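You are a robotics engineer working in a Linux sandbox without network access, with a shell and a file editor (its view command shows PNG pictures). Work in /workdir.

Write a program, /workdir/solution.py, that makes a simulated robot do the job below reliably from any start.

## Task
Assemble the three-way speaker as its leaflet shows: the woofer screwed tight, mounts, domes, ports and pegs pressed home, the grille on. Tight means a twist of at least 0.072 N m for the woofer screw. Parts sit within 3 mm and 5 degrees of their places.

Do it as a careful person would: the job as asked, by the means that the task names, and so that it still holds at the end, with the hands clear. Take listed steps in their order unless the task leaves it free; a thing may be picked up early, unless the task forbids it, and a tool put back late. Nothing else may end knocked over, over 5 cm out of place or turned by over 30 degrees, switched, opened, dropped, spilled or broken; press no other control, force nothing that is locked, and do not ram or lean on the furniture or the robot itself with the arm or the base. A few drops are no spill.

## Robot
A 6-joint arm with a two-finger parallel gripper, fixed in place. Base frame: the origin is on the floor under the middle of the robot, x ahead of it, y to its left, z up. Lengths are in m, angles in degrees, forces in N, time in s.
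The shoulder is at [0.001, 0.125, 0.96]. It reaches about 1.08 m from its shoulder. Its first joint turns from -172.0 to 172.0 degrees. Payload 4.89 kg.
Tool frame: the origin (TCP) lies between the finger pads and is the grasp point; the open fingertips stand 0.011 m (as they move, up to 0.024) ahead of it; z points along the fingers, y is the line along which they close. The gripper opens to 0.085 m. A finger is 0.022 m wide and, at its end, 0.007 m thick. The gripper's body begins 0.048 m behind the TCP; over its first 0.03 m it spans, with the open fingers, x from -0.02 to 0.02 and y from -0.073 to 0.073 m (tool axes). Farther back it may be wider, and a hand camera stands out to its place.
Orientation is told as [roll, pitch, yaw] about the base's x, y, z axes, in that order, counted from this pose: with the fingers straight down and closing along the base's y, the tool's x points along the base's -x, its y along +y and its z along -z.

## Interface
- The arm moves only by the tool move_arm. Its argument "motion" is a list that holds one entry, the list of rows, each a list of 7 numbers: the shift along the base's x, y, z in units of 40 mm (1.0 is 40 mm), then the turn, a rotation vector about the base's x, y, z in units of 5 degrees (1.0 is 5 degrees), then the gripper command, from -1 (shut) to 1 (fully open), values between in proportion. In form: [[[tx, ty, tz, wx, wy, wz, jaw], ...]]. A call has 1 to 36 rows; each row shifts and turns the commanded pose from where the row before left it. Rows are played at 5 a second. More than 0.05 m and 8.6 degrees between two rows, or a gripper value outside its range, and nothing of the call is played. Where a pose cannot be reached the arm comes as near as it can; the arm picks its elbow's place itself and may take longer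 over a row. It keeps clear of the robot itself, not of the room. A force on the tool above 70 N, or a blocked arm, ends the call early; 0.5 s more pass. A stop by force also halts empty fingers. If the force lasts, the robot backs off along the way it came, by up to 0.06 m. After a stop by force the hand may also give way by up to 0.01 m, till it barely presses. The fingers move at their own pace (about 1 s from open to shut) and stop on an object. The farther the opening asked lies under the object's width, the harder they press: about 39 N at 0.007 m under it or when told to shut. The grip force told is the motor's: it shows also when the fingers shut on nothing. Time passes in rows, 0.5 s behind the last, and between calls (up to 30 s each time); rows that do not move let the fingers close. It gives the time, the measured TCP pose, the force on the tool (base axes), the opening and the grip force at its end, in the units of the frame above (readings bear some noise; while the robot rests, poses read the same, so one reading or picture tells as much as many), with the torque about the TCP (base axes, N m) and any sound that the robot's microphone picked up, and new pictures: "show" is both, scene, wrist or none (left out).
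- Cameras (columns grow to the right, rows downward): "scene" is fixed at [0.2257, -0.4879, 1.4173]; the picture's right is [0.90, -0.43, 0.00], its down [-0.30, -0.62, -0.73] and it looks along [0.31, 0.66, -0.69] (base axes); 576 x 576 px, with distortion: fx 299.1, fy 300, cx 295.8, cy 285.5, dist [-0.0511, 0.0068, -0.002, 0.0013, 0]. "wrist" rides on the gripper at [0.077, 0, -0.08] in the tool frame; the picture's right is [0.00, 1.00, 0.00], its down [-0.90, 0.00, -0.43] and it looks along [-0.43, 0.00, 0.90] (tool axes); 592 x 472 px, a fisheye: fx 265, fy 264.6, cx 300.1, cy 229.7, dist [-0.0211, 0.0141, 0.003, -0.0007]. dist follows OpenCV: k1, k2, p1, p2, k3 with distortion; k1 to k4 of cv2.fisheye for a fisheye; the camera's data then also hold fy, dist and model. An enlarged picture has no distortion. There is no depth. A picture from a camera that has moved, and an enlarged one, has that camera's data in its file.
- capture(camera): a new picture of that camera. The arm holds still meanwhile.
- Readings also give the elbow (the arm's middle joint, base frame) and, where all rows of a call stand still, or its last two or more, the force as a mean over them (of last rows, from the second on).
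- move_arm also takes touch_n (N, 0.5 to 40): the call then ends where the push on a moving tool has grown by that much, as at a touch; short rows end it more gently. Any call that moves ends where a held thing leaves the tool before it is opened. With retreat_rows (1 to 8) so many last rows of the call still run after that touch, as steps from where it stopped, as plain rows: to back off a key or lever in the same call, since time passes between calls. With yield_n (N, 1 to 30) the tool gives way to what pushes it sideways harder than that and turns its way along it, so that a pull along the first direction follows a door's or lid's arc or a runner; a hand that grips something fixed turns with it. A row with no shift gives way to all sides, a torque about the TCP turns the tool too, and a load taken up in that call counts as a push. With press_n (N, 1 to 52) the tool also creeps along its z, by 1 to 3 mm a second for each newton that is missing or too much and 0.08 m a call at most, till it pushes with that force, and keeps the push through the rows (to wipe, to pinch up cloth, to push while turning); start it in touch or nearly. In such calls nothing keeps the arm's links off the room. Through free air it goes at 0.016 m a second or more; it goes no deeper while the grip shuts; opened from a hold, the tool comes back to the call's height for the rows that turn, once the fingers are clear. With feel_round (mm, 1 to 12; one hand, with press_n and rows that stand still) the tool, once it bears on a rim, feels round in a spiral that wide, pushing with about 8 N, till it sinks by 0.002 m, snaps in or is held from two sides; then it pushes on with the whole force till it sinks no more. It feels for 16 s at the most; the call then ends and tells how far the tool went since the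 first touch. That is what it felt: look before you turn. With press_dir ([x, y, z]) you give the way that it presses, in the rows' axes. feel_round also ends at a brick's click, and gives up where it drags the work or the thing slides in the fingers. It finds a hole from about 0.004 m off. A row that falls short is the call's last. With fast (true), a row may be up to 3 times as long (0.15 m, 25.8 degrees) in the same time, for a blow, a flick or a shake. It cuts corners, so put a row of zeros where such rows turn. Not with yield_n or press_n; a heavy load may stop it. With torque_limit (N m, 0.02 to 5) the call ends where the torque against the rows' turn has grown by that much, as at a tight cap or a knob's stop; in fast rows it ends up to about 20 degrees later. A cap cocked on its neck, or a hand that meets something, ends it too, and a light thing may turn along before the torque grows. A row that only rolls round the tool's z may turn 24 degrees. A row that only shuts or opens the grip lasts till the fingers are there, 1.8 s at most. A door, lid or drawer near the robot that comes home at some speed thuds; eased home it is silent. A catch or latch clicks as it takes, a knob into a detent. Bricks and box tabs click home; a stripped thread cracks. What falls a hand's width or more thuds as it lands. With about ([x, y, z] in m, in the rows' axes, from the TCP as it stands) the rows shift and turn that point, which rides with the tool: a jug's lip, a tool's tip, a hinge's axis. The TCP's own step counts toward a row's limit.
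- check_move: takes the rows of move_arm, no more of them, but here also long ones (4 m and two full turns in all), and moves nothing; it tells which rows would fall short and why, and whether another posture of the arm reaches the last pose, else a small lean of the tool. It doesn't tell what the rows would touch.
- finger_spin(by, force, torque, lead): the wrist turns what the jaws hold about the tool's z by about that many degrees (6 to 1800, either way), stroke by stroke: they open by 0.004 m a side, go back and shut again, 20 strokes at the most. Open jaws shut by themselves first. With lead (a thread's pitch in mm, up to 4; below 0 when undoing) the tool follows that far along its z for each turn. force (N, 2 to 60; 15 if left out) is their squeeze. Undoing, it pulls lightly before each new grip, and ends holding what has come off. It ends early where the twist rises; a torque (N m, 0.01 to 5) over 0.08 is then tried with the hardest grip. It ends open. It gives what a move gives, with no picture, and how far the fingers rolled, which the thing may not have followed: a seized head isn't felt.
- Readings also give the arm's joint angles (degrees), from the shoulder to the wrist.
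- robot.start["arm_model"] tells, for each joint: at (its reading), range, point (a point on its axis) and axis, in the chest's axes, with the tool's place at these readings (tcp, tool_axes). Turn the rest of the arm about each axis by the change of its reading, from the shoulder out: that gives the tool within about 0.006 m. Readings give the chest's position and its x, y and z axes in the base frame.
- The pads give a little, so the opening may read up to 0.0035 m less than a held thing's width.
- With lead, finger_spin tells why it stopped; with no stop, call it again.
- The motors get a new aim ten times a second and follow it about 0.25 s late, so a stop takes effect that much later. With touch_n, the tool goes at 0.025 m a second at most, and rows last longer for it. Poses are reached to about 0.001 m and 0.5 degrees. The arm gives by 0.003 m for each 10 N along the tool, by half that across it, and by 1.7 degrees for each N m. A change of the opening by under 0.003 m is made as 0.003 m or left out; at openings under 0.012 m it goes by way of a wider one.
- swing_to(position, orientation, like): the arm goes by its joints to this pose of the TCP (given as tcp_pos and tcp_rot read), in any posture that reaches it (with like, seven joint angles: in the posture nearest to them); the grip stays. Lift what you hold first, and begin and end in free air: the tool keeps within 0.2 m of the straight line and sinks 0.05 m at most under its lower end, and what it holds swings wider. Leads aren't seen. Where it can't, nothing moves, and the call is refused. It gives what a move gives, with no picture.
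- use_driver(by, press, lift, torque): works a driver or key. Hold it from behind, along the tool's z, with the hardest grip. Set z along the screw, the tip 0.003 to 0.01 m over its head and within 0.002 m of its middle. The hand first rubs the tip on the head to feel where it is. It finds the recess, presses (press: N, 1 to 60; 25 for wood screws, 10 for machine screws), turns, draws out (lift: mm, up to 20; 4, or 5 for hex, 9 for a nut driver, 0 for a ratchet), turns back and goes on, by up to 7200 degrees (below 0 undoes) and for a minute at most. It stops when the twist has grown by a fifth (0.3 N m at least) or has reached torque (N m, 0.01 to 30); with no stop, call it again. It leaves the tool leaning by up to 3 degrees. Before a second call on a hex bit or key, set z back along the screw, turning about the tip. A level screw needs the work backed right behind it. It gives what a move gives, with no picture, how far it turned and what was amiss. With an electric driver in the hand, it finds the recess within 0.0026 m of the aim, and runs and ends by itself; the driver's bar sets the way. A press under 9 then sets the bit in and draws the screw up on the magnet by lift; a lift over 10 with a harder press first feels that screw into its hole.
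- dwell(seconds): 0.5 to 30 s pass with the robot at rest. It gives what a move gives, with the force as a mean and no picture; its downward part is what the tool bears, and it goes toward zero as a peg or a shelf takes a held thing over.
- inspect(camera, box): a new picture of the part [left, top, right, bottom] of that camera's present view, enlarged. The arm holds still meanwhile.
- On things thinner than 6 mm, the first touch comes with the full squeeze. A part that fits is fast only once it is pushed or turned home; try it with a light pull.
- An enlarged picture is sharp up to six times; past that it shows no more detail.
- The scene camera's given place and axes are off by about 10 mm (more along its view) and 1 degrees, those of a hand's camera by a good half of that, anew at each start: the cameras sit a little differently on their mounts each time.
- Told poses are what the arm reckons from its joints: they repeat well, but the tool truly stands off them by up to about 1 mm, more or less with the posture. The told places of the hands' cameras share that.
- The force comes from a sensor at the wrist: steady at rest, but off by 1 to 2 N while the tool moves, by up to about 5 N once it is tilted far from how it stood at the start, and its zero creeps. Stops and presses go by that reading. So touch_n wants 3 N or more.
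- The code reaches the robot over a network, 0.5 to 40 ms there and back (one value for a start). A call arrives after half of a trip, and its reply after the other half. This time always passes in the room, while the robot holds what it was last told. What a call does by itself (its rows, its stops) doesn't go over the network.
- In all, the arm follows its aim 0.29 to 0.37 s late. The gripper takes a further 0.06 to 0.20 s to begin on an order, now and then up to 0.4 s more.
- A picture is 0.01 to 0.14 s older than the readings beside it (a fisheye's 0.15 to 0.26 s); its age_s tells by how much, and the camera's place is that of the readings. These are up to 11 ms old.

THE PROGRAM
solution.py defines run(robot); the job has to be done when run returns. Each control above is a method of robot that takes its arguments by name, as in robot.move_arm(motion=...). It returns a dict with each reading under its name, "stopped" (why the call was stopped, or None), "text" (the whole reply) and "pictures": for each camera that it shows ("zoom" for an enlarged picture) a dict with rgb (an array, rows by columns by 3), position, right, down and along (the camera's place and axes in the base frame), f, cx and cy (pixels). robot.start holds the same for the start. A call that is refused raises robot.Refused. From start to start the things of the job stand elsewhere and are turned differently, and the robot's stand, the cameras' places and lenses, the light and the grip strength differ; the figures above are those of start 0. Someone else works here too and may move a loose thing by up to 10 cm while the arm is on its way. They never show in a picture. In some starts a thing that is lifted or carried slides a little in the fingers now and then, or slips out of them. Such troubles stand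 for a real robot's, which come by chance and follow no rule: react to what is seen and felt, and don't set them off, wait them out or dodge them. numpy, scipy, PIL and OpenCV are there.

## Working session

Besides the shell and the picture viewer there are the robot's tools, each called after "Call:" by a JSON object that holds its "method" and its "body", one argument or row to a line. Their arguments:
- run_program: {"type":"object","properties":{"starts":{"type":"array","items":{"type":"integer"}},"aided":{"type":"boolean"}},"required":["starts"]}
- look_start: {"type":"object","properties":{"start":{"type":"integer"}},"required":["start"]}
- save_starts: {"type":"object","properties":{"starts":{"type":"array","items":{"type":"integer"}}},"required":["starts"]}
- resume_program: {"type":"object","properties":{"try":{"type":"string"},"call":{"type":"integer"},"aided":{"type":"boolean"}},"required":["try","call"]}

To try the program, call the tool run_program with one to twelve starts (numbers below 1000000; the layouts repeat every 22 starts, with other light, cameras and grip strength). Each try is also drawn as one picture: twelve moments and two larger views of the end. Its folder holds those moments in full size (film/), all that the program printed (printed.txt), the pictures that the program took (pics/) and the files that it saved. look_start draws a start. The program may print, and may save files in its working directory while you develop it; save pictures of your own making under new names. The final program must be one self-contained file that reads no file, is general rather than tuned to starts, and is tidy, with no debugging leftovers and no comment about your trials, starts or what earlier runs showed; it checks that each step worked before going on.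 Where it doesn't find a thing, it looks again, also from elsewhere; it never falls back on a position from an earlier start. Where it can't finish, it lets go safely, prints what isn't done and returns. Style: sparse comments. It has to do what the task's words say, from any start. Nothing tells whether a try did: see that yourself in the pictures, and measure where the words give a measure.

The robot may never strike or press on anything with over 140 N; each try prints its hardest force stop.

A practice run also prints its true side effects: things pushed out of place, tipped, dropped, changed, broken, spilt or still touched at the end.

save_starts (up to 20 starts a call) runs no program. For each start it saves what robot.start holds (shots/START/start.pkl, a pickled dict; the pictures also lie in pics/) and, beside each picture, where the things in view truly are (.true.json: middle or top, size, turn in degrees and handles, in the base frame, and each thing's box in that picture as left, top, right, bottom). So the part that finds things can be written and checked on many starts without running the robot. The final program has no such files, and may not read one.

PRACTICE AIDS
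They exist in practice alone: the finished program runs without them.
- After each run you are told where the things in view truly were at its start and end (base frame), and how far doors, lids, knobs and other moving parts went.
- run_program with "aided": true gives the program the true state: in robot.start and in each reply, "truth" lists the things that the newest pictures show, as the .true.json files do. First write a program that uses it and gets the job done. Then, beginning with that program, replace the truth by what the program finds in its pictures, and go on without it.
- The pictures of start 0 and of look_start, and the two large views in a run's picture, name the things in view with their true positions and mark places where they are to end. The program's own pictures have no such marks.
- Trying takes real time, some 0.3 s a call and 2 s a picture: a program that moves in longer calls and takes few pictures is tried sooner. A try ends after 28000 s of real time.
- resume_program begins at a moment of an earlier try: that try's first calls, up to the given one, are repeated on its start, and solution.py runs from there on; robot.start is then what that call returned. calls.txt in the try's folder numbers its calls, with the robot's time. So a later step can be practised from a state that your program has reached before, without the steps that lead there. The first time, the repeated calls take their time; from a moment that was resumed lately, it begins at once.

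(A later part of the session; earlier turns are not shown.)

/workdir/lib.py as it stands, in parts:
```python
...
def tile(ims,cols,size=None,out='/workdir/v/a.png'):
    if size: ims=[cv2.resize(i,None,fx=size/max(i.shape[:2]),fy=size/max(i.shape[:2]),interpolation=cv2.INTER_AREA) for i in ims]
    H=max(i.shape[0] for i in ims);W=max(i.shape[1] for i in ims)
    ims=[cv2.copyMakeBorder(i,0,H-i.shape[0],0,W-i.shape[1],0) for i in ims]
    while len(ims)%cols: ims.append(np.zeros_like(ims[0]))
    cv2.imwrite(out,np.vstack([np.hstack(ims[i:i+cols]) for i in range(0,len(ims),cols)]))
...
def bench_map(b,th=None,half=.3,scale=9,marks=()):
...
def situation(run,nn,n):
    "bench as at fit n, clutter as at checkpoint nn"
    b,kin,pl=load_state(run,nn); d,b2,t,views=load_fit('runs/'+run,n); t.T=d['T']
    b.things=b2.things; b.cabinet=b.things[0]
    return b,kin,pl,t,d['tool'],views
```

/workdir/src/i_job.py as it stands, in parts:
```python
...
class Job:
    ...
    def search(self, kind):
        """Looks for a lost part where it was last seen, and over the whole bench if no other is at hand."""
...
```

View /workdir/v/m.jpg

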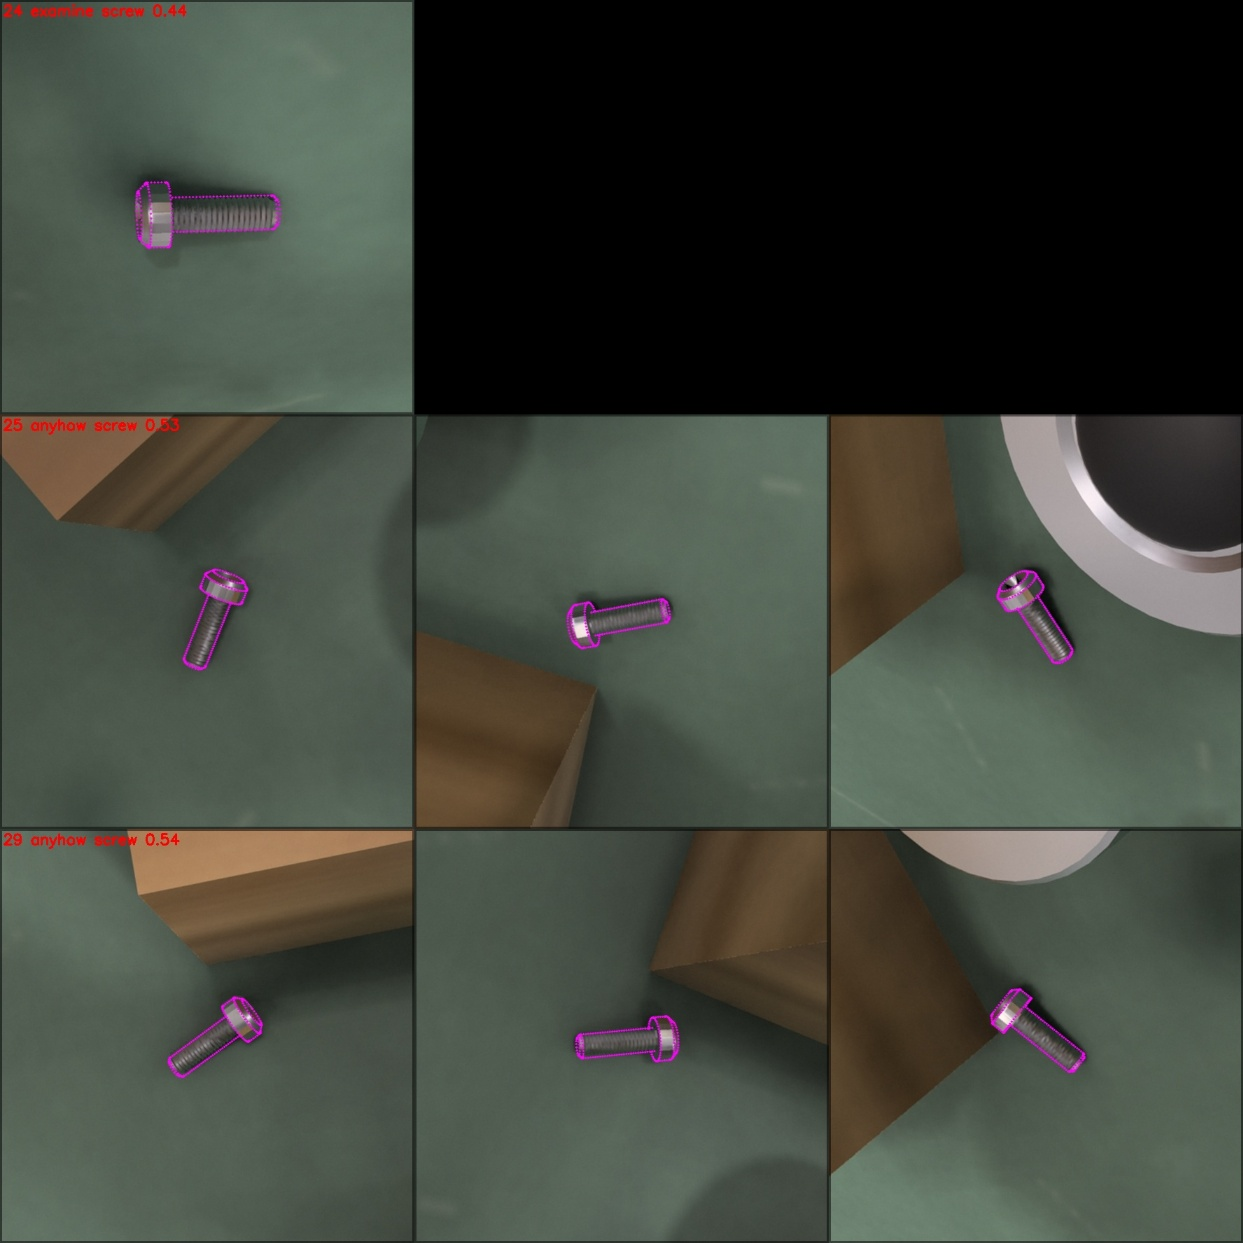

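```bash
cd /workdir; export OMP_NUM_THREADS=1 OPENBLAS_NUM_THREADS=1; cat > t89.py <<'E'
from lib import *
run='050_start126'
b,kin,pl,t,A,views=situation(run,17,24)
print(t.centre,t.T[:3,2])
ims=[bench_map(b,t,.25,9)]
b,kin,pl,t,A,views=situation(run,16,38)
ims.append(bench_map(b,t,.25,9))
for n in (166,191): ims.append(cv2.resize(cv2.imread(f'runs/{run}/pics/{n}_wrist.png'),None,fx=1.26,fy=1.26))
tile(ims,2)
E
python3 t89.py; ls -d runs/*start16 runs/*start38 runs/*start60 runs/*start104 2>/dev/null; for r in runs/*start38 runs/*start60 runs/*start104; do [ -f $r/log.txt ] && (echo $r; grep "plan screw" $r/log.txt | cut -c1-130 | head -9); done
```

```text
[ 0.3368 -0.8559  0.7227] [-0.9868  0.0881  0.1357]
runs/023_start16
runs/031_start38
runs/035_start60
runs/036_start60
runs/041_start104
runs/031_start38
 145.0   339 plan screw direct False cost 0.60/4.64 grasp 0.55 w 9/20 lean 0>0 r 0.66>0.71 z 722.7
 165.1   352 plan screw direct True cost 2.20/4.33 grasp 1.10 w 9/20 lean 52>30 r 0.71>0.75 z 792.3
 215.3   410 plan screw direct False cost 2.37/4.55 grasp 1.40 w 20/31 lean 0>0 r 0.61>0.64 z 722.7
 245.3   430 plan screw direct True cost 2.62/3.24 grasp 1.10 w 9/20 lean 67>15 r 0.64>0.74 z 792.2
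 278.0   460 plan screw direct False cost 0.91/4.23 grasp 0.80 w 9/20 lean 0>0 r 0.70>0.68 z 722.7
 301.5   479 plan screw direct True cost 2.21/3.68 grasp 1.10 w 9/20 lean 52>30 r 0.68>0.67 z 792.2
 328.3   504 plan screw direct False cost 2.33/4.84 grasp 1.85 w 21/32 lean 37>8 r 0.91>0.70 z 722.7
 354.1   520 plan screw direct True cost 1.96/3.63 grasp 1.10 w 9/20 lean 52>30 r 0.70>0.67 z 792.5
runs/035_start60
 146.8   360 plan screw direct False cost 0.66/4.83 grasp 0.55 w 9/20 lean 0>0 r 0.66>0.70 z 723.3
 168.6   383 plan screw direct True cost 2.24/4.49 grasp 1.10 w 9/20 lean 52>30 r 0.70>0.75 z 793.2
 202.7   434 plan screw direct False cost 0.65/4.05 grasp 0.50 w 9/20 lean 0>0 r 0.70>0.68 z 723.3
 209.0   443 plan screw direct False cost 2.31/4.95 grasp 1.85 w 21/32 lean 37>8 r 0.90>0.70 z 723.3
runs/036_start60
 149.7   386 plan screw direct False cost 0.62/4.42 grasp 0.55 w 9/20 lean 0>0 r 0.66>0.70 z 723.4
 171.5   401 plan screw direct True cost 2.21/4.09 grasp 1.10 w 9/20 lean 52>30 r 0.70>0.75 z 793.0
 213.9   456 plan screw direct False cost 2.82/4.65 grasp 1.90 w 20/31 lean 26>8 r 0.61>0.66 z 723.4
 236.9   478 plan screw direct False cost 0.93/4.64 grasp 0.80 w 9/20 lean 0>0 r 0.70>0.68 z 723.4
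 265.7   497 plan screw direct True cost 2.22/4.08 grasp 1.10 w 9/20 lean 52>30 r 0.68>0.74 z 795.0
 302.1   535 plan screw direct False cost 1.73/3.88 grasp 0.80 w 9/20 lean 23>7 r 0.61>0.66 z 723.4
 311.0   542 plan screw direct False cost 2.66/4.50 grasp 1.90 w 20/31 lean 26>8 r 0.61>0.66 z 723.4
 333.1   563 plan screw direct False cost 2.38/4.21 grasp 1.10 w 9/20 lean 30>15 r 0.61>0.66 z 723.4
 342.5   570 plan screw direct False cost 3.10/4.72 grasp 1.90 w 20/31 lean 26>8 r 0.61>0.66 z 723.4
```

View /workdir/v/a.png

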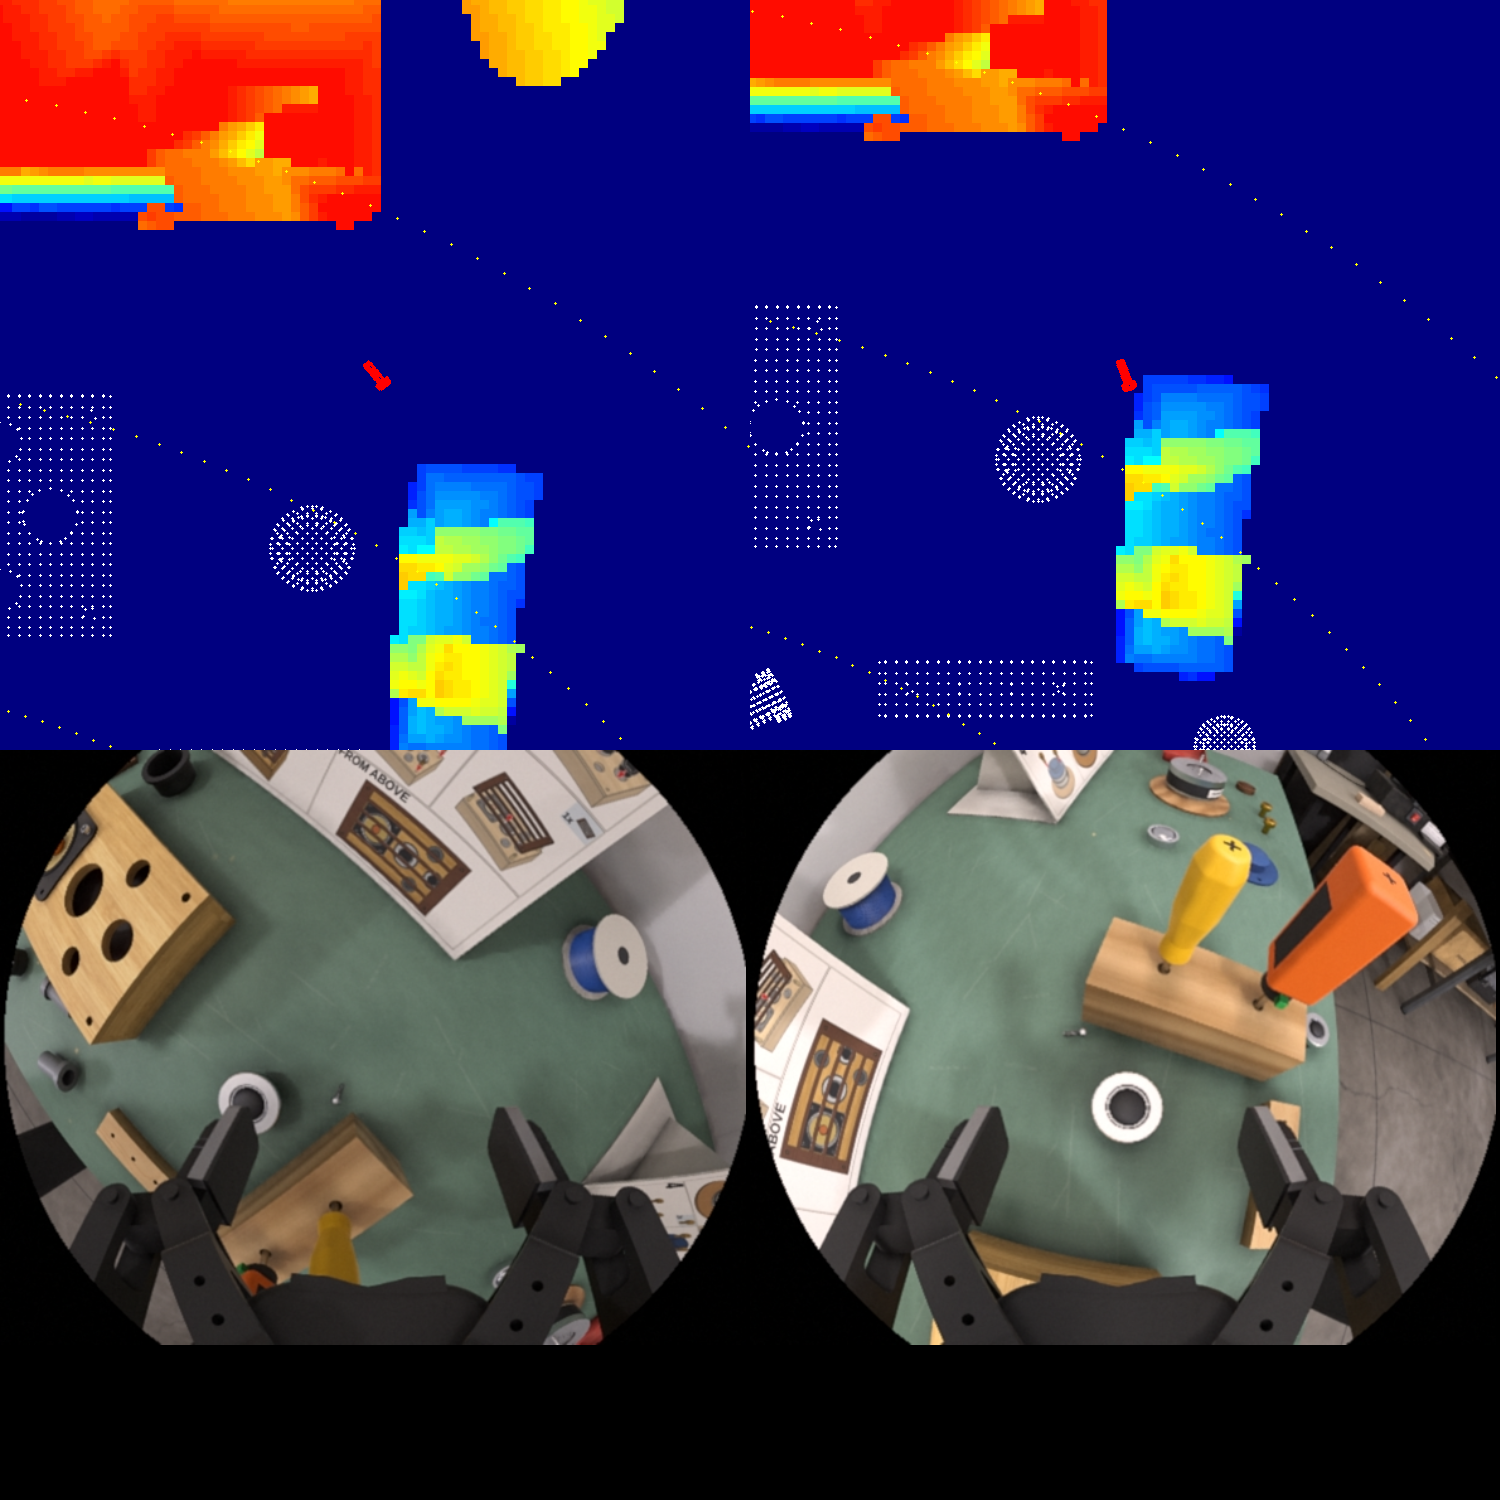

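```bash
cd /workdir; cat > t90.py <<'E'
import glob,re,os
for f in sorted(glob.glob('runs/0[3-5]*/log.txt')):
    plan=None
    for l in open(f):
        if ' plan ' in l: plan=l
        m=re.search(r'grip (screw|peg|port) width ([\d.e-]+)',l)
        if m and plan:
            w=re.search(r' w (\d+)/(\d+)',plan)
            if not w: continue
            end=int(w[1])>={'screw':15,'peg':40,'port':45}[m[1]]
            bad=abs(float(m[2])*1000-int(w[1]))>3.6
            if end or bad: print(f.split('/')[1],m[1],'END' if end else '   ','width',m[2],plan.split('cost')[1].strip(),l.split('miss')[1].strip())
E
python3 t90.py | cut -c1-190
```

```text
030_start22 screw END width 0.0208 2.29/5.71 grasp 1.68 w 21/32 lean 22>8 r 0.95>0.67 z 722.1 [ 0.37 -0.08  0.09] left 0 air 0.6046
030_start23 screw END width 0.004 2.88/5.41 grasp 1.89 w 21/32 lean 23>23 r 0.93>0.73 z 722.7 [-0.14  0.34  0.26] left 0 air 0.5844
030_start23 screw END width 0.004 3.32/5.64 grasp 2.59 w 21/26 lean 22>23 r 0.93>0.73 z 722.7 [-0.13  0.3  -0.28] left 0 air 0.1127
030_start26 screw END width 0.0203 0.95/3.84 grasp 0.80 w 21/32 lean 0>0 r 0.67>0.75 z 722.5 [-0.74 -0.01  0.34] left 0 air 0.8952
031_start24 screw END width 0.0203 1.00/5.04 grasp 0.88 w 21/32 lean 0>0 r 0.75>0.86 z 722.9 [ 0.46 -0.13  0.7 ] left 0 air 0.8951
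031_start24 peg END width 0.0509 2.82/3.54 grasp 1.50 w 51/62 lean 30>0 r 0.59>0.76 z 727.5 [0.12 0.44 0.19] left 0 air 4.411
031_start24 peg END width 0.0509 2.17/3.32 grasp 0.91 w 51/62 lean 0>0 r 0.41>0.55 z 727.5 [-0.34  0.26 -0.2 ] left 0 air 4.644
031_start24 peg END width 0.0509 1.92/3.08 grasp 0.91 w 51/62 lean 0>0 r 0.80>0.76 z 727.5 [ 0.35 -0.14 -0.22] left 0 air 80.8
031_start38 screw END width 0.0204 2.37/4.55 grasp 1.40 w 20/31 lean 0>0 r 0.61>0.64 z 722.7 [0.09 0.46 0.9 ] left 1.127 air 0.8953
031_start38 screw END width 0.02 2.33/4.84 grasp 1.85 w 21/32 lean 37>8 r 0.91>0.70 z 722.7 [ 0.04 -0.61  0.12] left 0 air 0.4577
031_start38 port END width 0.0545 0.62/2.60 grasp 0.48 w 56/67 lean 0>0 r 0.61>0.53 z 733.3 [0.21 0.23 0.41] left 0 air 11.41
031_start44 screw END width 0.0203 2.25/5.99 grasp 1.55 w 21/32 lean 22>7 r 0.95>0.87 z 722.8 [-0.32 -0.09  0.6 ] left 0 air 0.5852
031_start44 screw     width 0 0.66/5.06 grasp 0.55 w 9/20 lean 8>8 r 0.91>0.87 z 722.8 [ 0.32 -0.05  0.25] left 0 air 0.29
031_start45 screw END width 0.0044 2.71/5.25 grasp 1.89 w 21/32 lean 22>23 r 0.93>0.73 z 722.4 [-0.64  0.14  0.22] left 0 air 0.5844
031_start48 screw END width 0.0205 0.95/3.87 grasp 0.80 w 21/32 lean 0>0 r 0.67>0.75 z 723.1 [ 0.49 -0.32  0.79] left 0 air 0.8947
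035_start46 screw END width 0.02 0.74/4.81 grasp 0.65 w 21/32 lean 0>0 r 0.75>0.85 z 723.0 [-0.26 -0.02 -0.01] left 0 air 1.961
035_start46 peg END width 0.0508 3.26/3.77 grasp 1.50 w 51/62 lean 30>0 r 0.59>0.76 z 727.6 [-0.09 -0.5   0.44] left 0 air 4.571
035_start46 peg END width 0.0508 2.16/3.32 grasp 0.91 w 51/62 lean 0>0 r 0.41>0.55 z 727.6 [0.2  0.06 0.38] left 0 air 4.644
035_start46 peg END width 0.0508 1.45/3.06 grasp 0.80 w 51/62 lean 0>0 r 0.58>0.76 z 727.6 [-0.65 -0.07 -0.2 ] left 0 air 80.09
035_start46 peg END width 0.0508 1.55/3.11 grasp 0.95 w 51/62 lean 0>0 r 0.58>0.76 z 727.6 [-0.29  0.03 -0.08] left 0 air 82.61
035_start60 screw END width 0.0201 2.31/4.95 grasp 1.85 w 21/32 lean 37>8 r 0.90>0.70 z 723.3 [-0.12  0.07  0.48] left 1.604 air 0.4575
035_start61 screw     width 0 0.57/3.94 grasp 0.55 w 9/20 lean 0>0 r 0.56>0.60 z 722.7 [-0.42  0.52  1.65] left 0 air 0.1981
035_start61 screw     width 0 2.14/3.72 grasp 1.10 w 9/20 lean 52>30 r 0.56>0.75 z 792.5 [-1.04 -0.28  0.83] left 0 air 0.4984
035_start61 screw     width 0 1.80/3.38 grasp 1.10 w 9/20 lean 52>30 r 0.56>0.75 z 792.5 [-1.25 -0.03  1.06] left 0 air 0.4984
035_start61 screw     width 0 1.80/3.38 grasp 1.10 w 9/20 lean 52>30 r 0.56>0.75 z 792.5 [-0.73 -0.19  0.43] left 0 air 0.4984
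035_start61 screw     width 0 1.80/3.38 grasp 1.10 w 9/20 lean 52>30 r 0.56>0.75 z 792.5 [-1.21  0.04  0.79] left 0 air 0.4984
035_start61 screw     width 0 0.95/4.04 grasp 0.55 w 9/20 lean 8>8 r 0.55>0.60 z 722.7 [-0.51  0.54  1.33] left 0 air 0.2146
035_start61 screw     width 0 0.50/4.16 grasp 0.25 w 9/20 lean 0>0 r 0.70>0.68 z 722.7 [-0.63  0.18  1.13] left 0 air 0.1984
035_start61 screw     width 0 0.26/3.91 grasp 0.25 w 9/20 lean 0>0 r 0.71>0.69 z 722.7 [0.49 0.33 1.89] left 0 air 0.1992
035_start61 screw     width 0 0.26/3.90 grasp 0.25 w 9/20 lean 0>0 r 0.71>0.69 z 722.7 [ 0.35 -0.1   0.98] left 0 air 0.1998
035_start61 screw     width 0 0.26/3.90 grasp 0.25 w 9/20 lean 0>0 r 0.71>0.69 z 722.7 [-0.63  0.24  2.18] left 0 air 0.1996
035_start61 screw     width 0 0.26/3.91 grasp 0.25 w 9/20 lean 0>0 r 0.70>0.69 z 722.7 [0.19 0.33 1.68] left 0 air 0.1996
035_start61 screw     width 0 0.26/3.91 grasp 0.25 w 9/20 lean 0>0 r 0.70>0.69 z 722.7 [0.15 0.11 1.76] left 0 air 0.1997
035_start66 screw END width 0.0207 2.55/6.71 grasp 2.03 w 21/32 lean 30>6 r 0.95>0.91 z 722.0 [ 0.51 -0.14  0.24] left 0 air 0.6722
035_start67 screw END width 0.0043 2.70/5.31 grasp 1.89 w 21/32 lean 23>23 r 0.93>0.73 z 722.0 [0.4  0.06 0.47] left 0.981 air 0.5848
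035_start70 screw END width 0.0205 0.90/4.58 grasp 0.88 w 21/32 lean 0>0 r 0.67>0.75 z 722.1 [-0.47  0.12  0.41] left 0 air 0.8957
036_start42 screw END width 0.0201 4.34/7.15 grasp 2.03 w 21/32 lean 45>30 r 0.87>0.79 z 722.3 [ 0.27 -0.49  0.01] left 0 air 0.503
036_start42 screw END width 0.0204 2.06/5.86 grasp 1.50 w 21/32 lean 22>37 r 0.79>0.83 z 722.3 [-0.43  0.35  0.06] left 0 air 0.6039
036_start42 screw END width 0.0204 1.79/6.34 grasp 1.50 w 21/32 lean 15>15 r 0.79>0.71 z 722.3 [0.03 0.46 0.45] left 0 air 0.7785
036_start42 peg END width 0.0507 3.85/4.10 grasp 1.85 w 51/62 lean 45>0 r 0.88>0.55 z 726.9 [-0.23  0.15 -0.13] left 0 air 4.574
036_start43 screw END width 0 2.39/5.88 grasp 1.85 w 21/32 lean 45>15 r 0.87>0.75 z 722.7 [-0.41 -0.59  0.08] left 0 air 0.3987
036_start43 screw END width 0.02 2.77/6.08 grasp 2.20 w 21/32 lean 45>15 r 0.88>0.75 z 722.7 [-0.1  -0.53  0.58] left 0 air 0.5192
036_start43 screw END width 0.0205 1.59/5.38 grasp 1.30 w 21/32 lean 7>7 r 0.65>0.75 z 722.7 [0.13 0.73 0.33] left 0 air 0.6935
036_start43 peg END width 0.0499 1.53/2.89 grasp 1.14 w 50/61 lean 0>0 r 0.89>0.59 z 727.3 [ 0.2   0.41 -0.31] left 0 air 5.312
036_start58 peg END width 0.0137 1.54/3.03 grasp 1.06 w 51/62 lean 9>8 r 0.65>0.59 z 727.5 [ 0.31  0.3  -0.22] left 0 air 3.077
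036_start60 screw END width 0.004 2.59/4.76 grasp 1.68 w 21/32 lean 7>45 r 0.61>0.66 z 723.4 [-0.28  0.41  0.67] left 0 air 0.05927
036_start60 screw END width 0.0208 2.92/5.15 grasp 2.03 w 21/32 lean 38>10 r 0.90>0.70 z 723.4 [ 0.26 -0.07  0.02] left 0 air 0.6718
036_start60 port END width 0.0536 0.62/2.60 grasp 0.48 w 56/67 lean 0>0 r 0.61>0.53 z 734.0 [-0.28 -0.2  -0.42] left 0 air 11.41
036_start60 peg END width 0.0403 3.47/4.13 grasp 1.38 w 51/62 lean 30>15 r 0.84>0.72 z 728.0 [-0.04  0.48  0.7 ] left 0 air 4.313
036_start61 peg END width 0.0508 0.90/2.83 grasp 0.73 w 51/62 lean 0>0 r 0.84>0.65 z 727.3 [0.56 0.23 0.47] left 0 air 4.644
037_start25 screw     width 0 0.32/5.02 grasp 0.25 w 9/20 lean 0>0 r 0.79>0.83 z 721.2 [-0.08 -0.17  0.24] left 0 air 0.1981
037_start30 screw END width 0 2.79/5.59 grasp 2.03 w 21/32 lean 38>9 r 1.02>0.82 z 722.1 [-0.61 -0.57  0.44] left 0 air 0.6718
037_start30 screw END width 0.004 2.67/5.13 grasp 1.85 w 21/32 lean 37>8 r 1.03>0.82 z 722.1 [0.43 0.18 0.28] left 0 air 0.5706
037_start50 screw END width 0.0201 0.82/3.32 grasp 0.80 w 21/32 lean 0>0 r 0.69>0.61 z 722.6 [-0.75  0.11  0.76] left 0.6837 air 0.7632
038_start33 screw END width 0 1.30/4.39 grasp 1.03 w 21/32 lean 7>7 r 0.80>0.79 z 723.0 [ 0.19 -0.44  0.55] left 0 air 0.6109
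038_start33 screw END width 0.0207 2.43/4.71 grasp 1.89 w 21/32 lean 23>9 r 0.73>0.79 z 723.0 [-0.42 -0.2   0.4 ] left 0 air 0.5847
038_start35 screw END width 0.0201 1.33/3.75 grasp 1.03 w 21/32 lean 7>7 r 0.85>0.61 z 722.5 [-0.03  0.32  0.6 ] left 0 air 0.6993
038_start35 screw END width 0.0204 0.82/3.60 grasp 0.80 w 21/32 lean 0>0 r 0.77>0.61 z 722.5 [-0.08  0.52  0.36] left 0 air 0.8953
038_start37 peg END width 0.0509 3.39/3.92 grasp 1.50 w 51/62 lean 30>0 r 0.75>0.54 z 726.9 [ 0.21 -0.28  0.3 ] left 0 air 5.335
038_start40 screw     width 0 0.44/3.24 grasp 0.25 w 9/20 lean 0>0 r 0.87>0.65 z 722.7 [-0.17  0.07  0.12] left 0 air 0.1981
038_start40 screw END width 0.0208 1.80/3.93 grasp 1.53 w 21/32 lean 0>0 r 0.80>0.65 z 722.7 [-0.36 -0.12  0.67] left 0 air 0.8953
043_start101 screw     width 0 1.87/4.34 grasp 0.63 w 5/16 lean 47>45 r 0.76>0.53 z 726.6 [ 0.18 -0.18  0.36] left 0 air 86.57
043_start101 screw END width 0 3.06/5.62 grasp 1.82 w 20/31 lean 8>8 r 0.85>0.62 z 722.6 [0.06 0.27 0.39] left 0 air 0.7721
043_start101 screw     width 0.0044 1.77/1.83 grasp 1.10 w 9/20 lean 14>8 r 0.87>0.75 z 791.7 [-0.67 -0.16 -0.72] left 0 air 0.1405
043_start101 screw END width 0.0204 0.97/4.54 grasp 0.80 w 21/32 lean 0>0 r 0.78>0.62 z 722.6 [0.07 0.05 0.68] left 0 air 0.8953
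043_start103 peg END width 0.0508 3.19/3.72 grasp 1.50 w 51/62 lean 30>0 r 0.74>0.52 z 726.8 [ 0.27  0.43 -0.33] left 0 air 5.512
043_start37 peg END width 0.0509 3.62/4.07 grasp 1.85 w 51/62 lean 30>0 r 0.74>0.52 z 726.6 [-0.09  0.04  0.33] left 0 air 5.004
043_start50 screw END width 0.0041 3.17/5.51 grasp 1.89 w 21/32 lean 15>15 r 0.72>0.69 z 722.4 [-0.24 -0.56 -0.12] left 0 air 1.081
044_start101 screw END width 0.02 1.57/3.85 grasp 1.30 w 21/32 lean 7>7 r 0.85>0.62 z 722.7 [0.01 0.06 0.43] left 0 air 0.7721
044_start101 screw END width 0.0204 0.81/4.05 grasp 0.80 w 21/32 lean 0>0 r 0.75>0.62 z 722.7 [-0.08 -0.12  0.5 ] left 0 air 0.8953
044_start101 port END width 0.054 0.62/3.27 grasp 0.48 w 56/67 lean 0>0 r 0.58>0.52 z 733.2 [-0.16  0.3   0.19] left 0 air 11.25
044_start24 screw END width 0.0203 3.33/4.95 grasp 2.03 w 21/32 lean 0>0 r 0.71>0.67 z 722.7 [-0.15  0.34  0.23] left 0 air 77.25
044_start24 screw END width 0.0203 0.98/4.76 grasp 0.88 w 21/32 lean 0>0 r 0.75>0.85 z 722.7 [0.2  0.18 0.65] left 0 air 0.7533
044_start33 screw END width 0.0201 1.06/4.27 grasp 1.03 w 21/32 lean 7>7 r 0.81>0.79 z 723.2 [ 0.23 -0.17  0.5 ] left 0 air 0.6109
044_start39 peg END width 0.0507 0.91/2.80 grasp 0.73 w 51/62 lean 0>0 r 0.83>0.63 z 726.2 [-0.1   0.6   0.27] left 0 air 4.644
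046_start110 screw END width 0.0209 2.35/4.09 grasp 1.68 w 21/32 lean 23>8 r 0.95>0.73 z 722.9 [-0.12 -0.12  0.61] left 0 air 0.6044
046_start111 screw END width 0.0041 3.10/6.15 grasp 1.89 w 21/32 lean 22>9 r 0.93>0.74 z 722.5 [-0.15 -0.45  0.19] left 0 air 0.5847
046_start113 screw END width 0.0206 3.24/4.39 grasp 1.39 w 21/32 lean 0>0 r 0.71>0.66 z 723.1 [-0.18  0.1   0.66] left 0 air 0.8953
046_start114 screw END width 0.0205 0.92/4.04 grasp 0.80 w 21/32 lean 0>0 r 0.68>0.58 z 722.4 [-0.57  0.14  0.67] left 0 air 0.8953
046_start114 screw END width 0.0205 1.10/5.02 grasp 1.03 w 21/32 lean 7>7 r 0.87>0.75 z 722.4 [-0.66  0.33  0.43] left 0 air 0.6993
046_start114 screw END width 0.004 2.50/5.81 grasp 1.64 w 21/32 lean 7>8 r 0.87>0.75 z 722.4 [ 0.01 -0.26  0.72] left 0 air 0.7721
046_start118 screw END width 0.02 2.77/4.50 grasp 1.85 w 21/32 lean 37>8 r 1.02>0.66 z 722.4 [ 0.08 -0.15  0.4 ] left 0 air 0.5706
047_start110 screw END width 0.004 4.03/5.65 grasp 3.08 w 21/32 lean 15>0 r 0.72>0.73 z 722.9 [-0.26  0.2   0.47] left 0 air 0.6812
048_start111 screw     width 0 4.57/5.60 grasp 2.60 w 9/20 lean 0>0 r 0.85>0.74 z 722.5 [-0.23  0.1   0.11] left 0 air 79.78
048_start111 screw     width 0 4.79/5.76 grasp 2.98 w 9/20 lean 8>8 r 0.85>0.74 z 722.5 [ 0.52 -0.19  0.07] left 0 air 79.41
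048_start111 screw     width 0 5.47/6.11 grasp 2.90 w 9/20 lean 0>0 r 0.82>0.74 z 722.5 [-0.4   0.1  -0.01] left 0 air 80.08
048_start111 screw     width 0 5.80/6.31 grasp 2.90 w 9/20 lean 15>15 r 0.85>0.74 z 722.5 [ 0.38  0.24 -0.15] left 0 air 77.57
048_start111 screw     width 0 6.06/6.40 grasp 2.90 w 9/20 lean 0>0 r 0.84>0.74 z 722.5 [ 0.11  0.49 -0.05] left 0 air 80.5
050_start124 peg END width 0.0508 1.09/2.74 grasp 0.91 w 51/62 lean 1>0 r 0.65>0.62 z 726.8 [0.4  0.12 0.32] left 0 air 4.303
050_start126 screw END width 0 2.93/4.26 grasp 2.03 w 21/32 lean 38>9 r 0.90>0.66 z 722.6 [ 0.2  -0.24  0.28] left 0 air 0.6718
050_start126 screw END width 0.0075 2.55/4.01 grasp 1.82 w 20/31 lean 8>8 r 0.61>0.66 z 722.6 [0.19 0.18 0.31] left 0 air 0.7721
050_start130 screw END width 0 1.78/3.70 grasp 1.55 w 21/32 lean 15>2 r 0.79>0.74 z 722.9 [ 0.11 -0.27  0.71] left 1.3 air 0.6477
050_start130 screw END width 0.0199 1.74/3.90 grasp 1.50 w 21/32 lean 15>0 r 0.78>0.73 z 722.9 [-0.34  0.11  0.51] left 0 air 0.8892
050_start130 screw END width 0.0204 4.30/5.06 grasp 2.03 w 21/32 lean 45>4 r 0.88>0.74 z 722.9 [-0.33  0.45  0.19] left 0 air 0.5031
050_start130 peg END width 0.0508 4.23/4.26 grasp 2.20 w 51/62 lean 53>7 r 0.88>0.49 z 727.5 [ 0.37 -0.02  0.36] left 0 air 5.084
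050_start131 screw END width 0.0039 2.75/5.20 grasp 1.85 w 21/32 lean 45>1 r 0.87>0.67 z 722.5 [-0.32 -0.08  0.36] left 0 air 0.4009
050_start131 screw END width 0.0203 1.15/4.16 grasp 1.05 w 21/32 lean 0>0 r 0.65>0.67 z 722.5 [-0.43 -0.21  0.61] left 0 air 0.8953
```

```bash
cd /workdir; for r in 120 124 130 131; do echo == $r; grep -B6 -A3 "TROUBLE" runs/050_start$r/log.txt | grep -v "register\|cand" | cut -c1-190 | sed 's/  */ /g' | head -$([ $r = 124 ] && echo 12 || echo 48); done
```

```text
== 120
 121.6 254 #1 examine woofer q 0.94 d [0.45 0.32 0. ] rot [0. 0. 0.07]
 127.2 256 grip woofer width 0.0192 miss [-0.49 -0.34 0.21] left 0 air 45.99
 132.8 262 #2 regauge woofer q 0.25 d [ 0.04 -1.08 -2.04] rot [-0.58 -0.7 -0.73]
 132.8 262 #3 regauge woofer q 0.68 d [ 0.44 0.05 -5.42] rot [ 1.3 -1.8 -0.42]
 132.8 262 #4 regauge woofer q 0.86 d [-0.48 -0.43 -7.01] rot [-0.31 0.67 0.18]
 132.8 262 TROUBLE the woofer slid in the fingers
 134.7 264 #6 regauge woofer q 0.87 d [-0.04 -0.02 0.03] rot [0.01 0.06 0.03]
 138.9 269 #8 regauge woofer q 0.89 d [ 0.06 0.05 -0.04] rot [ 0. -0.01 0.01]
--
 954.1 1194 checkpoint 6 cpu 102 MB 483
 954.1 1194 ===== port 2 home
 954.1 1196 plan port direct True cost 0.63/2.08 grasp 0.16 w 35/46 lean 39>45 r 0.57>0.82 z 762.0
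 960.5 1201 #84 examine port q 0.84 d [-0.15 0.04 0. ] rot [ 0. -0. 0.13]
 966.1 1205 grip port width 0.0348 miss [-0.21 0.08 -0.21] left 0 air 4.076
 967.5 1207 move {} | stopped in row 4: the held thing left the tool | F [-0.2, 1.2, 1.6] err [-0.24 0.51 -0.08]
 967.5 1207 TROUBLE stopped in row 4: the held thing left the tool
 984.7 1233 #85 anyhow port q 0.97 d [0. 0. 0.] rot [0. 0. 0.] axis [-0. 0. 1.] at [ 31.9 -253.76 26.77] evidence 0.875303 mat 0.793
 984.7 1235 plan port direct True cost 0.68/1.05 grasp 0.55 w 35/46 lean 0>0 r 0.62>0.82 z 753.0
--
1194.3 1525 checkpoint 2 cpu 123 MB 494
1194.3 1525 ===== peg 4 home
1194.3 1530 plan peg direct False cost 1.10/2.62 grasp 0.50 w 6/17 lean 0>0 r 0.63>0.66 z 727.1
1204.2 1536 #119 examine peg q 0.88 d [-0.65 -0.31 0. ] rot [ 0. 0. -0.01]
1209.9 1540 grip peg width 0.0061 miss [ 0.11 0.87 -0.07] left 0 air 2.365
1211.3 1541 move {} | stopped in row 4: the held thing left the tool | F [-0.6, -0.8, 0.2] err [ 0.4 -0.15 0.25]
1211.3 1541 TROUBLE stopped in row 4: the held thing left the tool
1225.7 1564 #120 anyhow peg q 0.78 d [0. 0. 0.] rot [0. 0. 0.] axis [ 0.49 -0.87 0. ] at [-302.98 -219.09 6.32] evidence 0.69229835 mat 0.8692
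1225.7 1564 plan peg direct True cost 1.93/2.44 grasp 1.10 w 14/25 lean 52>37 r 0.61>0.82 z 788.8
== 124
 112.4 269 move {'touch_n': 4} | stopped in row 10: touch | F [0.1, 0.0, 0.4] err [-0.22 0.01 8.64]
 113.8 271 height -0.0003802 [-3.39 -7.1 9.31] [0.45 0.03 0.56] 1 [ 77. 0. -80.]
 113.8 271 ===== woofer seated
 113.8 272 plan woofer direct True cost 0.24/0.45 grasp 0.08 w 20/31 lean 18>18 r 0.97>0.73 z 751.6
 118.5 275 #1 examine woofer q 0.94 d [0.09 0.06 0. ] rot [0. 0. 0.01]
 124.1 278 grip woofer width 0 miss [ 0.19 -0.56 0.4 ] left 0 air 46.83
 126.9 279 TROUBLE the woofer was not gripped
--
1190.4 1514 ===== peg 4 home
1201.1 1535 #116 anyhow peg q 0.64 d [0. 0. 0.] rot [0. 0. 0.] axis [ 0.86 0.51 -0. ] at [-149.71 -40.24 6.86] evidence 0.69116634 mat 0.5618
1214.8 1548 #117 examine peg q 0.77 d [ 0.11 -0.28 0.11] rot [ 0.01 -0.03 -0.06]
1218.1 1552 #118 examine peg q 0.74 d [-0.13 0.16 0.09] rot [-0.42 0.68 -0.02]
== 130
 248.8 384 checkpoint 17 cpu 88 MB 537
 248.8 384 ===== screw 3 set in
 248.8 393 plan screw direct False cost 1.78/3.70 grasp 1.55 w 21/32 lean 15>2 r 0.79>0.74 z 722.9
 261.9 401 #22 examine screw q 0.45 d [0.02 0.82 0. ] rot [-0. -0. -1.25]
 266.3 404 move {'touch_n': 4} | stopped in row 9: touch | F [-1.1, -0.7, -0.3] err [ 0.41 -0.01 1.31]
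 267.5 405 grip screw width 0 miss [ 0.11 -0.27 0.71] left 1.3 air 0.6477
 270.4 406 TROUBLE the screw was not gripped
 288.6 427 #23 anyhow screw q 0.54 d [0. 0. 0.] rot [0. 0. 0.] axis [0.67 0.73 0.14] at [180.83 118.4 2.97] evidence 0.47254902 mat 1
--
 360.9 493 checkpoint 16 cpu 111 MB 580
 360.9 493 ===== screw 4 set in
 360.9 497 plan screw direct False cost 4.30/5.06 grasp 2.03 w 21/32 lean 45>4 r 0.88>0.74 z 722.9
 372.3 504 #30 examine screw q 0.49 d [-0.38 0.63 0. ] rot [ 0. -0. 1.61]
 378.2 508 grip screw width 0.0204 miss [-0.33 0.45 0.19] left 0 air 0.5031
 386.6 517 move {} | stopped in row 32: the held thing left the tool | thud F [-0.2, 0.0, -0.1] err [-0.43 -0.17 30.17]
 386.6 517 TROUBLE stopped in row 32: the held thing left the tool
 400.4 537 #31 anyhow screw q 0.56 d [0. 0. 0.] rot [0. 0. 0.] axis [-0.95 -0.29 0.14] at [428.27 -80.02 3.09] evidence 0.4032244 mat 0.9594
 400.4 541 plan screw direct False cost 1.57/3.54 grasp 0.98 w 5/16 lean 0>0 r 0.64>0.74 z 722.9
 415.7 551 #32 examine screw q 0.43 d [-0.22 -0.61 0. ] rot [-0. 0. 0.12]
 420.5 554 move {'touch_n': 4} | stopped in row 10: touch | F [1.0, -0.9, 0.5] err [ 0.06 -0.17 1.87]
 421.9 555 grip screw width 0.004 miss [0.01 0.18 0.28] left 1.872 air 0.2757
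 423.0 556 move {} | stopped in row 4: the held thing left the tool | F [0.4, -0.8, -0.7] err [ 0.1 0.2 -0.3]
 423.0 556 TROUBLE stopped in row 4: the held thing left the tool
--
 438.0 577 #33 anyhow screw q 0.56 d [0. 0. 0.] rot [0. 0. 0.] axis [-0.91 -0.39 0.14] at [423.32 -71.17 3.09] evidence 0.47538126 mat 0.9999
 438.0 582 plan screw direct False cost 1.48/3.50 grasp 0.80 w 9/20 lean 0>0 r 0.64>0.74 z 722.9
 451.9 588 move {} | | out of reach, approached as far as the arm can F [-2.6, -0.7, 0.3] err [-80.12 28.3 41.19]
 452.7 588 move {} | | out of reach, approached as far as the arm can F [-2.7, -0.8, 0.3] err [-80.42 28.3 41.49]
 453.6 589 move {} | | out of reach, approached as far as the arm can F [-2.9, -0.6, 0.3] err [-80.42 28.4 41.39]
 454.5 589 move {} | | out of reach, approached as far as the arm can F [-3.0, -0.4, 0.4] err [-80.42 28.3 41.39]
 454.5 589 TROUBLE the arm fell short
 454.5 594 plan screw direct False cost 1.54/3.75 grasp 1.20 w 5/16 lean 0>0 r 0.64>0.74 z 722.9
 467.8 602 #34 examine screw q 0.46 d [-0.02 0.02 0. ] rot [-0. -0. 1.03]
 474.1 605 grip screw width 0.0036 miss [ 0.51 -0.55 0.11] left 0 air 0.2967
== 131
1210.1 1496 #121 sight peg q 0.79 d [0.95 0.41 0.69] rot [-1.77 1.82 0. ] rise 0.7 astray 0.37 tilt [-1.78 0.76]
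1210.1 1496 checkpoint 2 cpu 146 MB 664
1210.1 1496 ===== peg 4 home
1210.1 1500 plan peg direct False cost 1.64/3.05 grasp 1.14 w 50/61 lean 0>0 r 0.89>0.58 z 727.1
1220.8 1507 #122 examine peg q 0.28 d [ 0.04 -0.02 0. ] rot [ 0. 0. -0.13]
1220.8 1507 TROUBLE the peg is not where it was
1235.4 1533 #123 anyhow peg q 0.69 d [0. 0. 0.] rot [0. 0. 0.] axis [-0.36 -0.93 -0. ] at [-115.4 110.44 6.21] evidence 0.68623406 mat 0.8955
1235.4 1538 plan peg direct False cost 1.56/3.03 grasp 0.80 w 8/19 lean 0>0 r 0.89>0.72 z 727.1
```

```bash
cd /workdir; cat src/e_arm.py; sed -n 1,135p src/a_base.py | grep -n "^def \|^class " | tr '\n' ' '
```

```text
# ---------------------------------------------------------------- the robot's own shape

CAMERA_MOUNT = pose(axes(vec(-0.4305, 0, 0.9026), vec(0, 1, 0)), vec(0.077, 0, -0.08))
PAD_WIDTH = 0.022


def fingertip(opening):
    """How far the fingertips stand ahead of the TCP."""
    return np.interp(opening, [0, 0.012, 0.02, 0.04, 0.06, 0.085], [0.0241, 0.0244, 0.0242, 0.0225, 0.0189, 0.0111])


@cache
def hand_balls(opening):
    """Centres and radii, in the tool's frame, of balls that fill the fingers and the hand."""
    half, tip = opening * 500, fingertip(opening) * 1000
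    pad = [(x, y, 0, 0) for x in (-11, -5.5, 0, 5.5, 11) for y in (0, 7.2)]
    pad += [(x, y, -z, 0) for x in (-11, 11) for y in (0, 7.2) for z in (5, 10, 16, 24)]
    pad += [(x, 3.6, -z, 3.6) for x in (-7.4, 0, 7.4) for z in (3.6, 9, 15, 22, 30)]
    carrier = [(x, y, -z, 0) for x in (-7, 0, 7) for y, z in ((12, 5.5), (13.7, 9), (13.7, 14), (13.7, 20), (13.7, 27))]
    joint = [(x, y, -z, 8) for x in (-5.5, 5.5) for y, z in ((7, 33), (14.5, 42), (24, 50))]
    finger = np.array(pad + carrier + joint) + (0, half, tip, 0)
    links = [np.linspace((x, half + 7, tip - 46, 9), (x, 13, -78, 9), 3) for x in (-12, 12)]
    links.append(np.linspace((0, half + 24, tip - 54, 14), (0, max(54, 44 + half / 2.2), -82, 14), 3))
    side = np.vstack([finger, *links])
    palm = [(0, y, z, 23) for y in (-22, 0, 22) for z in (-68, -88)]
    body = [(0, 0, -z, 42) for z in (118, 145, 172, 200)] + [(79, 0, -96, 23), (52, 0, -106, 12), (-35, 0, -97, 25)]
    balls = np.vstack([side, side * (1, -1, 1, 1), palm, body]) / 1000
    return balls[:, :3], balls[:, 3]


def hide_hand(view, opening):
    tool = view.told @ inverse(view.lens.mount)
    points, radii = hand_balls(round(opening, 4))
    cube = np.array(list(product((-1, 1), repeat=3)))
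    boxes = apply(tool, points)[:, None] + (0.85 * radii[:, None, None] + 0.0015) * cube @ tool[:3, :3].T
    in_pad = radii < 0.004
    for side in (1, -1):
        view.cover(view.clear, boxes[(radii == 0) & (points[:, 1] * side > 0)].reshape(-1, 3), 0)
        view.cover(view.clear, boxes[~in_pad & (radii < 0.015) & (points[:, 1] * side > 0)
                                     & (points[:, 2] > -0.1)].reshape(-1, 3), 0)
    view.cover(view.clear, apply(tool, cube * (0.022, 0.075, 0.03) + (0, 0, -0.076)), 0)


class Kinematics:
    LIMITS = np.array([[-168, 168], [-93, 110], [14, 158], [-62, 268], [15, 165], [-171, 171]]) * DEGREE
    BALL_RADII = np.repeat([0.052, 0.05, 0.05, 0.052, 0.06], [2, 3, 3, 6, 1])

    def __init__(self, start):
        model = start["arm_model"]
        points, spindles = np.array(model["point"]), np.array(model["axis"])
        across = unit(spindles[1])
        self.base = points[0] + np.array(start["chest position"])
        self.upper = norm(np.cross(points[3] - points[1], across))
        self.fore = norm(np.cross(points[4] - points[3], across))
        self.offset = (points[5] - points[0]) @ across
        self.link = abs((points[6] - points[5]) @ spindles[5])
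        self.hand = abs((np.array(model["tcp"]) - points[5]) @ spindles[6])
        self.refused = []

    def solve(self, T):
        """Joint angles for tool poses, and which of the poses can be reached."""
        x, z = T[..., :3, 0], T[..., :3, 2]
        wrist = T[..., :3, 3] - self.hand * z - self.base
        radius = np.maximum(norm(wrist[..., :2]), self.offset)
        q1 = wrap(azimuth(wrist) - np.arcsin(self.offset / radius))
        out, across = heading(q1), heading(q1 + math.pi / 2)
        link = unit(np.cross(z, across))
        a, h = dot(wrist - self.link * link, out), (wrist - self.link * link)[..., 2]
        bend = np.clip((a * a + h * h - self.upper ** 2 - self.fore ** 2) / (2 * self.upper * self.fore), -1, 1)
        q3 = np.arccos(bend)
        q2 = np.arctan2(a, h) - np.arctan2(self.fore * np.sin(q3), self.upper + self.fore * bend)
        q4 = q2 + q3 + np.arctan2(link[..., 2], dot(link, out))
        q6 = np.arctan2(dot(np.cross(x, link), z), -dot(link, x))
        joints = np.stack([q1, q2, q3, q4, angle_between(z, across), q6], -1)
        within = ((joints > self.LIMITS[:, 0]) & (joints < self.LIMITS[:, 1])).all(-1)
        folded = joints[..., 4] > (142 + 18 * np.sin(q6 - 62 * DEGREE) ** 2) * DEGREE
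        for posture in self.refused:
            within &= np.abs(joints - posture).max(-1) > 7 * DEGREE
        return joints, within & ~folded & (radius > 0.3)

    def chain(self, joints):
        q1, q2, q3, q4, q5, q6 = np.moveaxis(joints[..., None], -2, 0)
        out, across = heading(q1[..., 0]), heading(q1[..., 0] + math.pi / 2)
        upper, fore, link = (out * np.sin(a) + UP * np.cos(a) for a in (q2, q2 + q3, q2 + q3 - q4 + math.pi / 2))
        z = np.cross(across, link) * np.sin(q5) + across * np.cos(q5)
        elbow = self.base + self.upper * upper
        inner = elbow + self.fore * fore
        middle = inner + self.offset * across
        outer = middle + self.link * link
        x = -link * np.cos(q6) - np.cross(z, link) * np.sin(q6)
        return pose(axes(z, x), outer + self.hand * z), (elbow, inner, middle, outer), (across, link, z)

    def forward(self, joints):
        return self.chain(joints)[0]

    def path(self, stops):
        """Tool poses, one for each row, that lead by the joints through these poses or as near as can be."""
        joints, path = self.solve(np.array(stops))[0], []
        joints[1:-1] = np.clip(joints[1:-1], *self.LIMITS.T)
        for a, b in zip(joints, joints[1:]):
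            fine = self.forward(np.linspace(a, b, 25))
            shift, angle = gap(fine[:-1], fine[1:])
            effort = np.r_[0, np.cumsum(np.maximum(shift / 0.046, angle / (8 * DEGREE)))]
            if effort[-1] > 0.01:
                marks = np.linspace(0, effort[-1], math.ceil(effort[-1]) + 1)
                shares = np.interp(marks, effort, np.linspace(0, 1, 25))
                path += list(self.forward(a + np.r_[shares[1:], 1][:, None] * (b - a)))
        return np.array(path + [stops[-1]])

    def balls(self, joints):
        """Centres of balls that fill the wrist and the forearm."""
        _, (elbow, inner, middle, outer), (across, link, z) = self.chain(joints)
        centres = [outer - 0.015 * z, outer + 0.03 * z, middle - 0.015 * link, middle + 0.02 * link,
                   middle + 0.055 * link, inner - 0.015 * across, inner + 0.03 * across, inner + 0.08 * across]
        return np.stack(centres + [inner + (elbow - inner) * k / 7 for k in range(1, 8)], -2)
24:class Trouble(Exception): 34:def vec(*values): 38:def dot(a, b): 42:def norm(v): 46:def unit(v): 50:def level(v): 54:def ramp(value, zero, one): 58:def turn(rotvec): 62:def rotvec_of(matrix): 66:def heading(angle): 70:def azimuth(v): 74:def wrap(angle, period=2 * math.pi): 78:def angle_between(a, b): 82:def align(a, b): 87:def pose(rotation=np.eye(3), position=np.zeros(3)): 93:def spun(angle, position=np.zeros(3)): 97:def apply(T, points): 104:def shifted(T, offset): 108:def swivelled(T, rotation, pivot): 112:def axes(z, x): 119:def between(A, B, shares): 124:def gap(A, B): 129:def lookup(image, uv, border=0.0): 
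```

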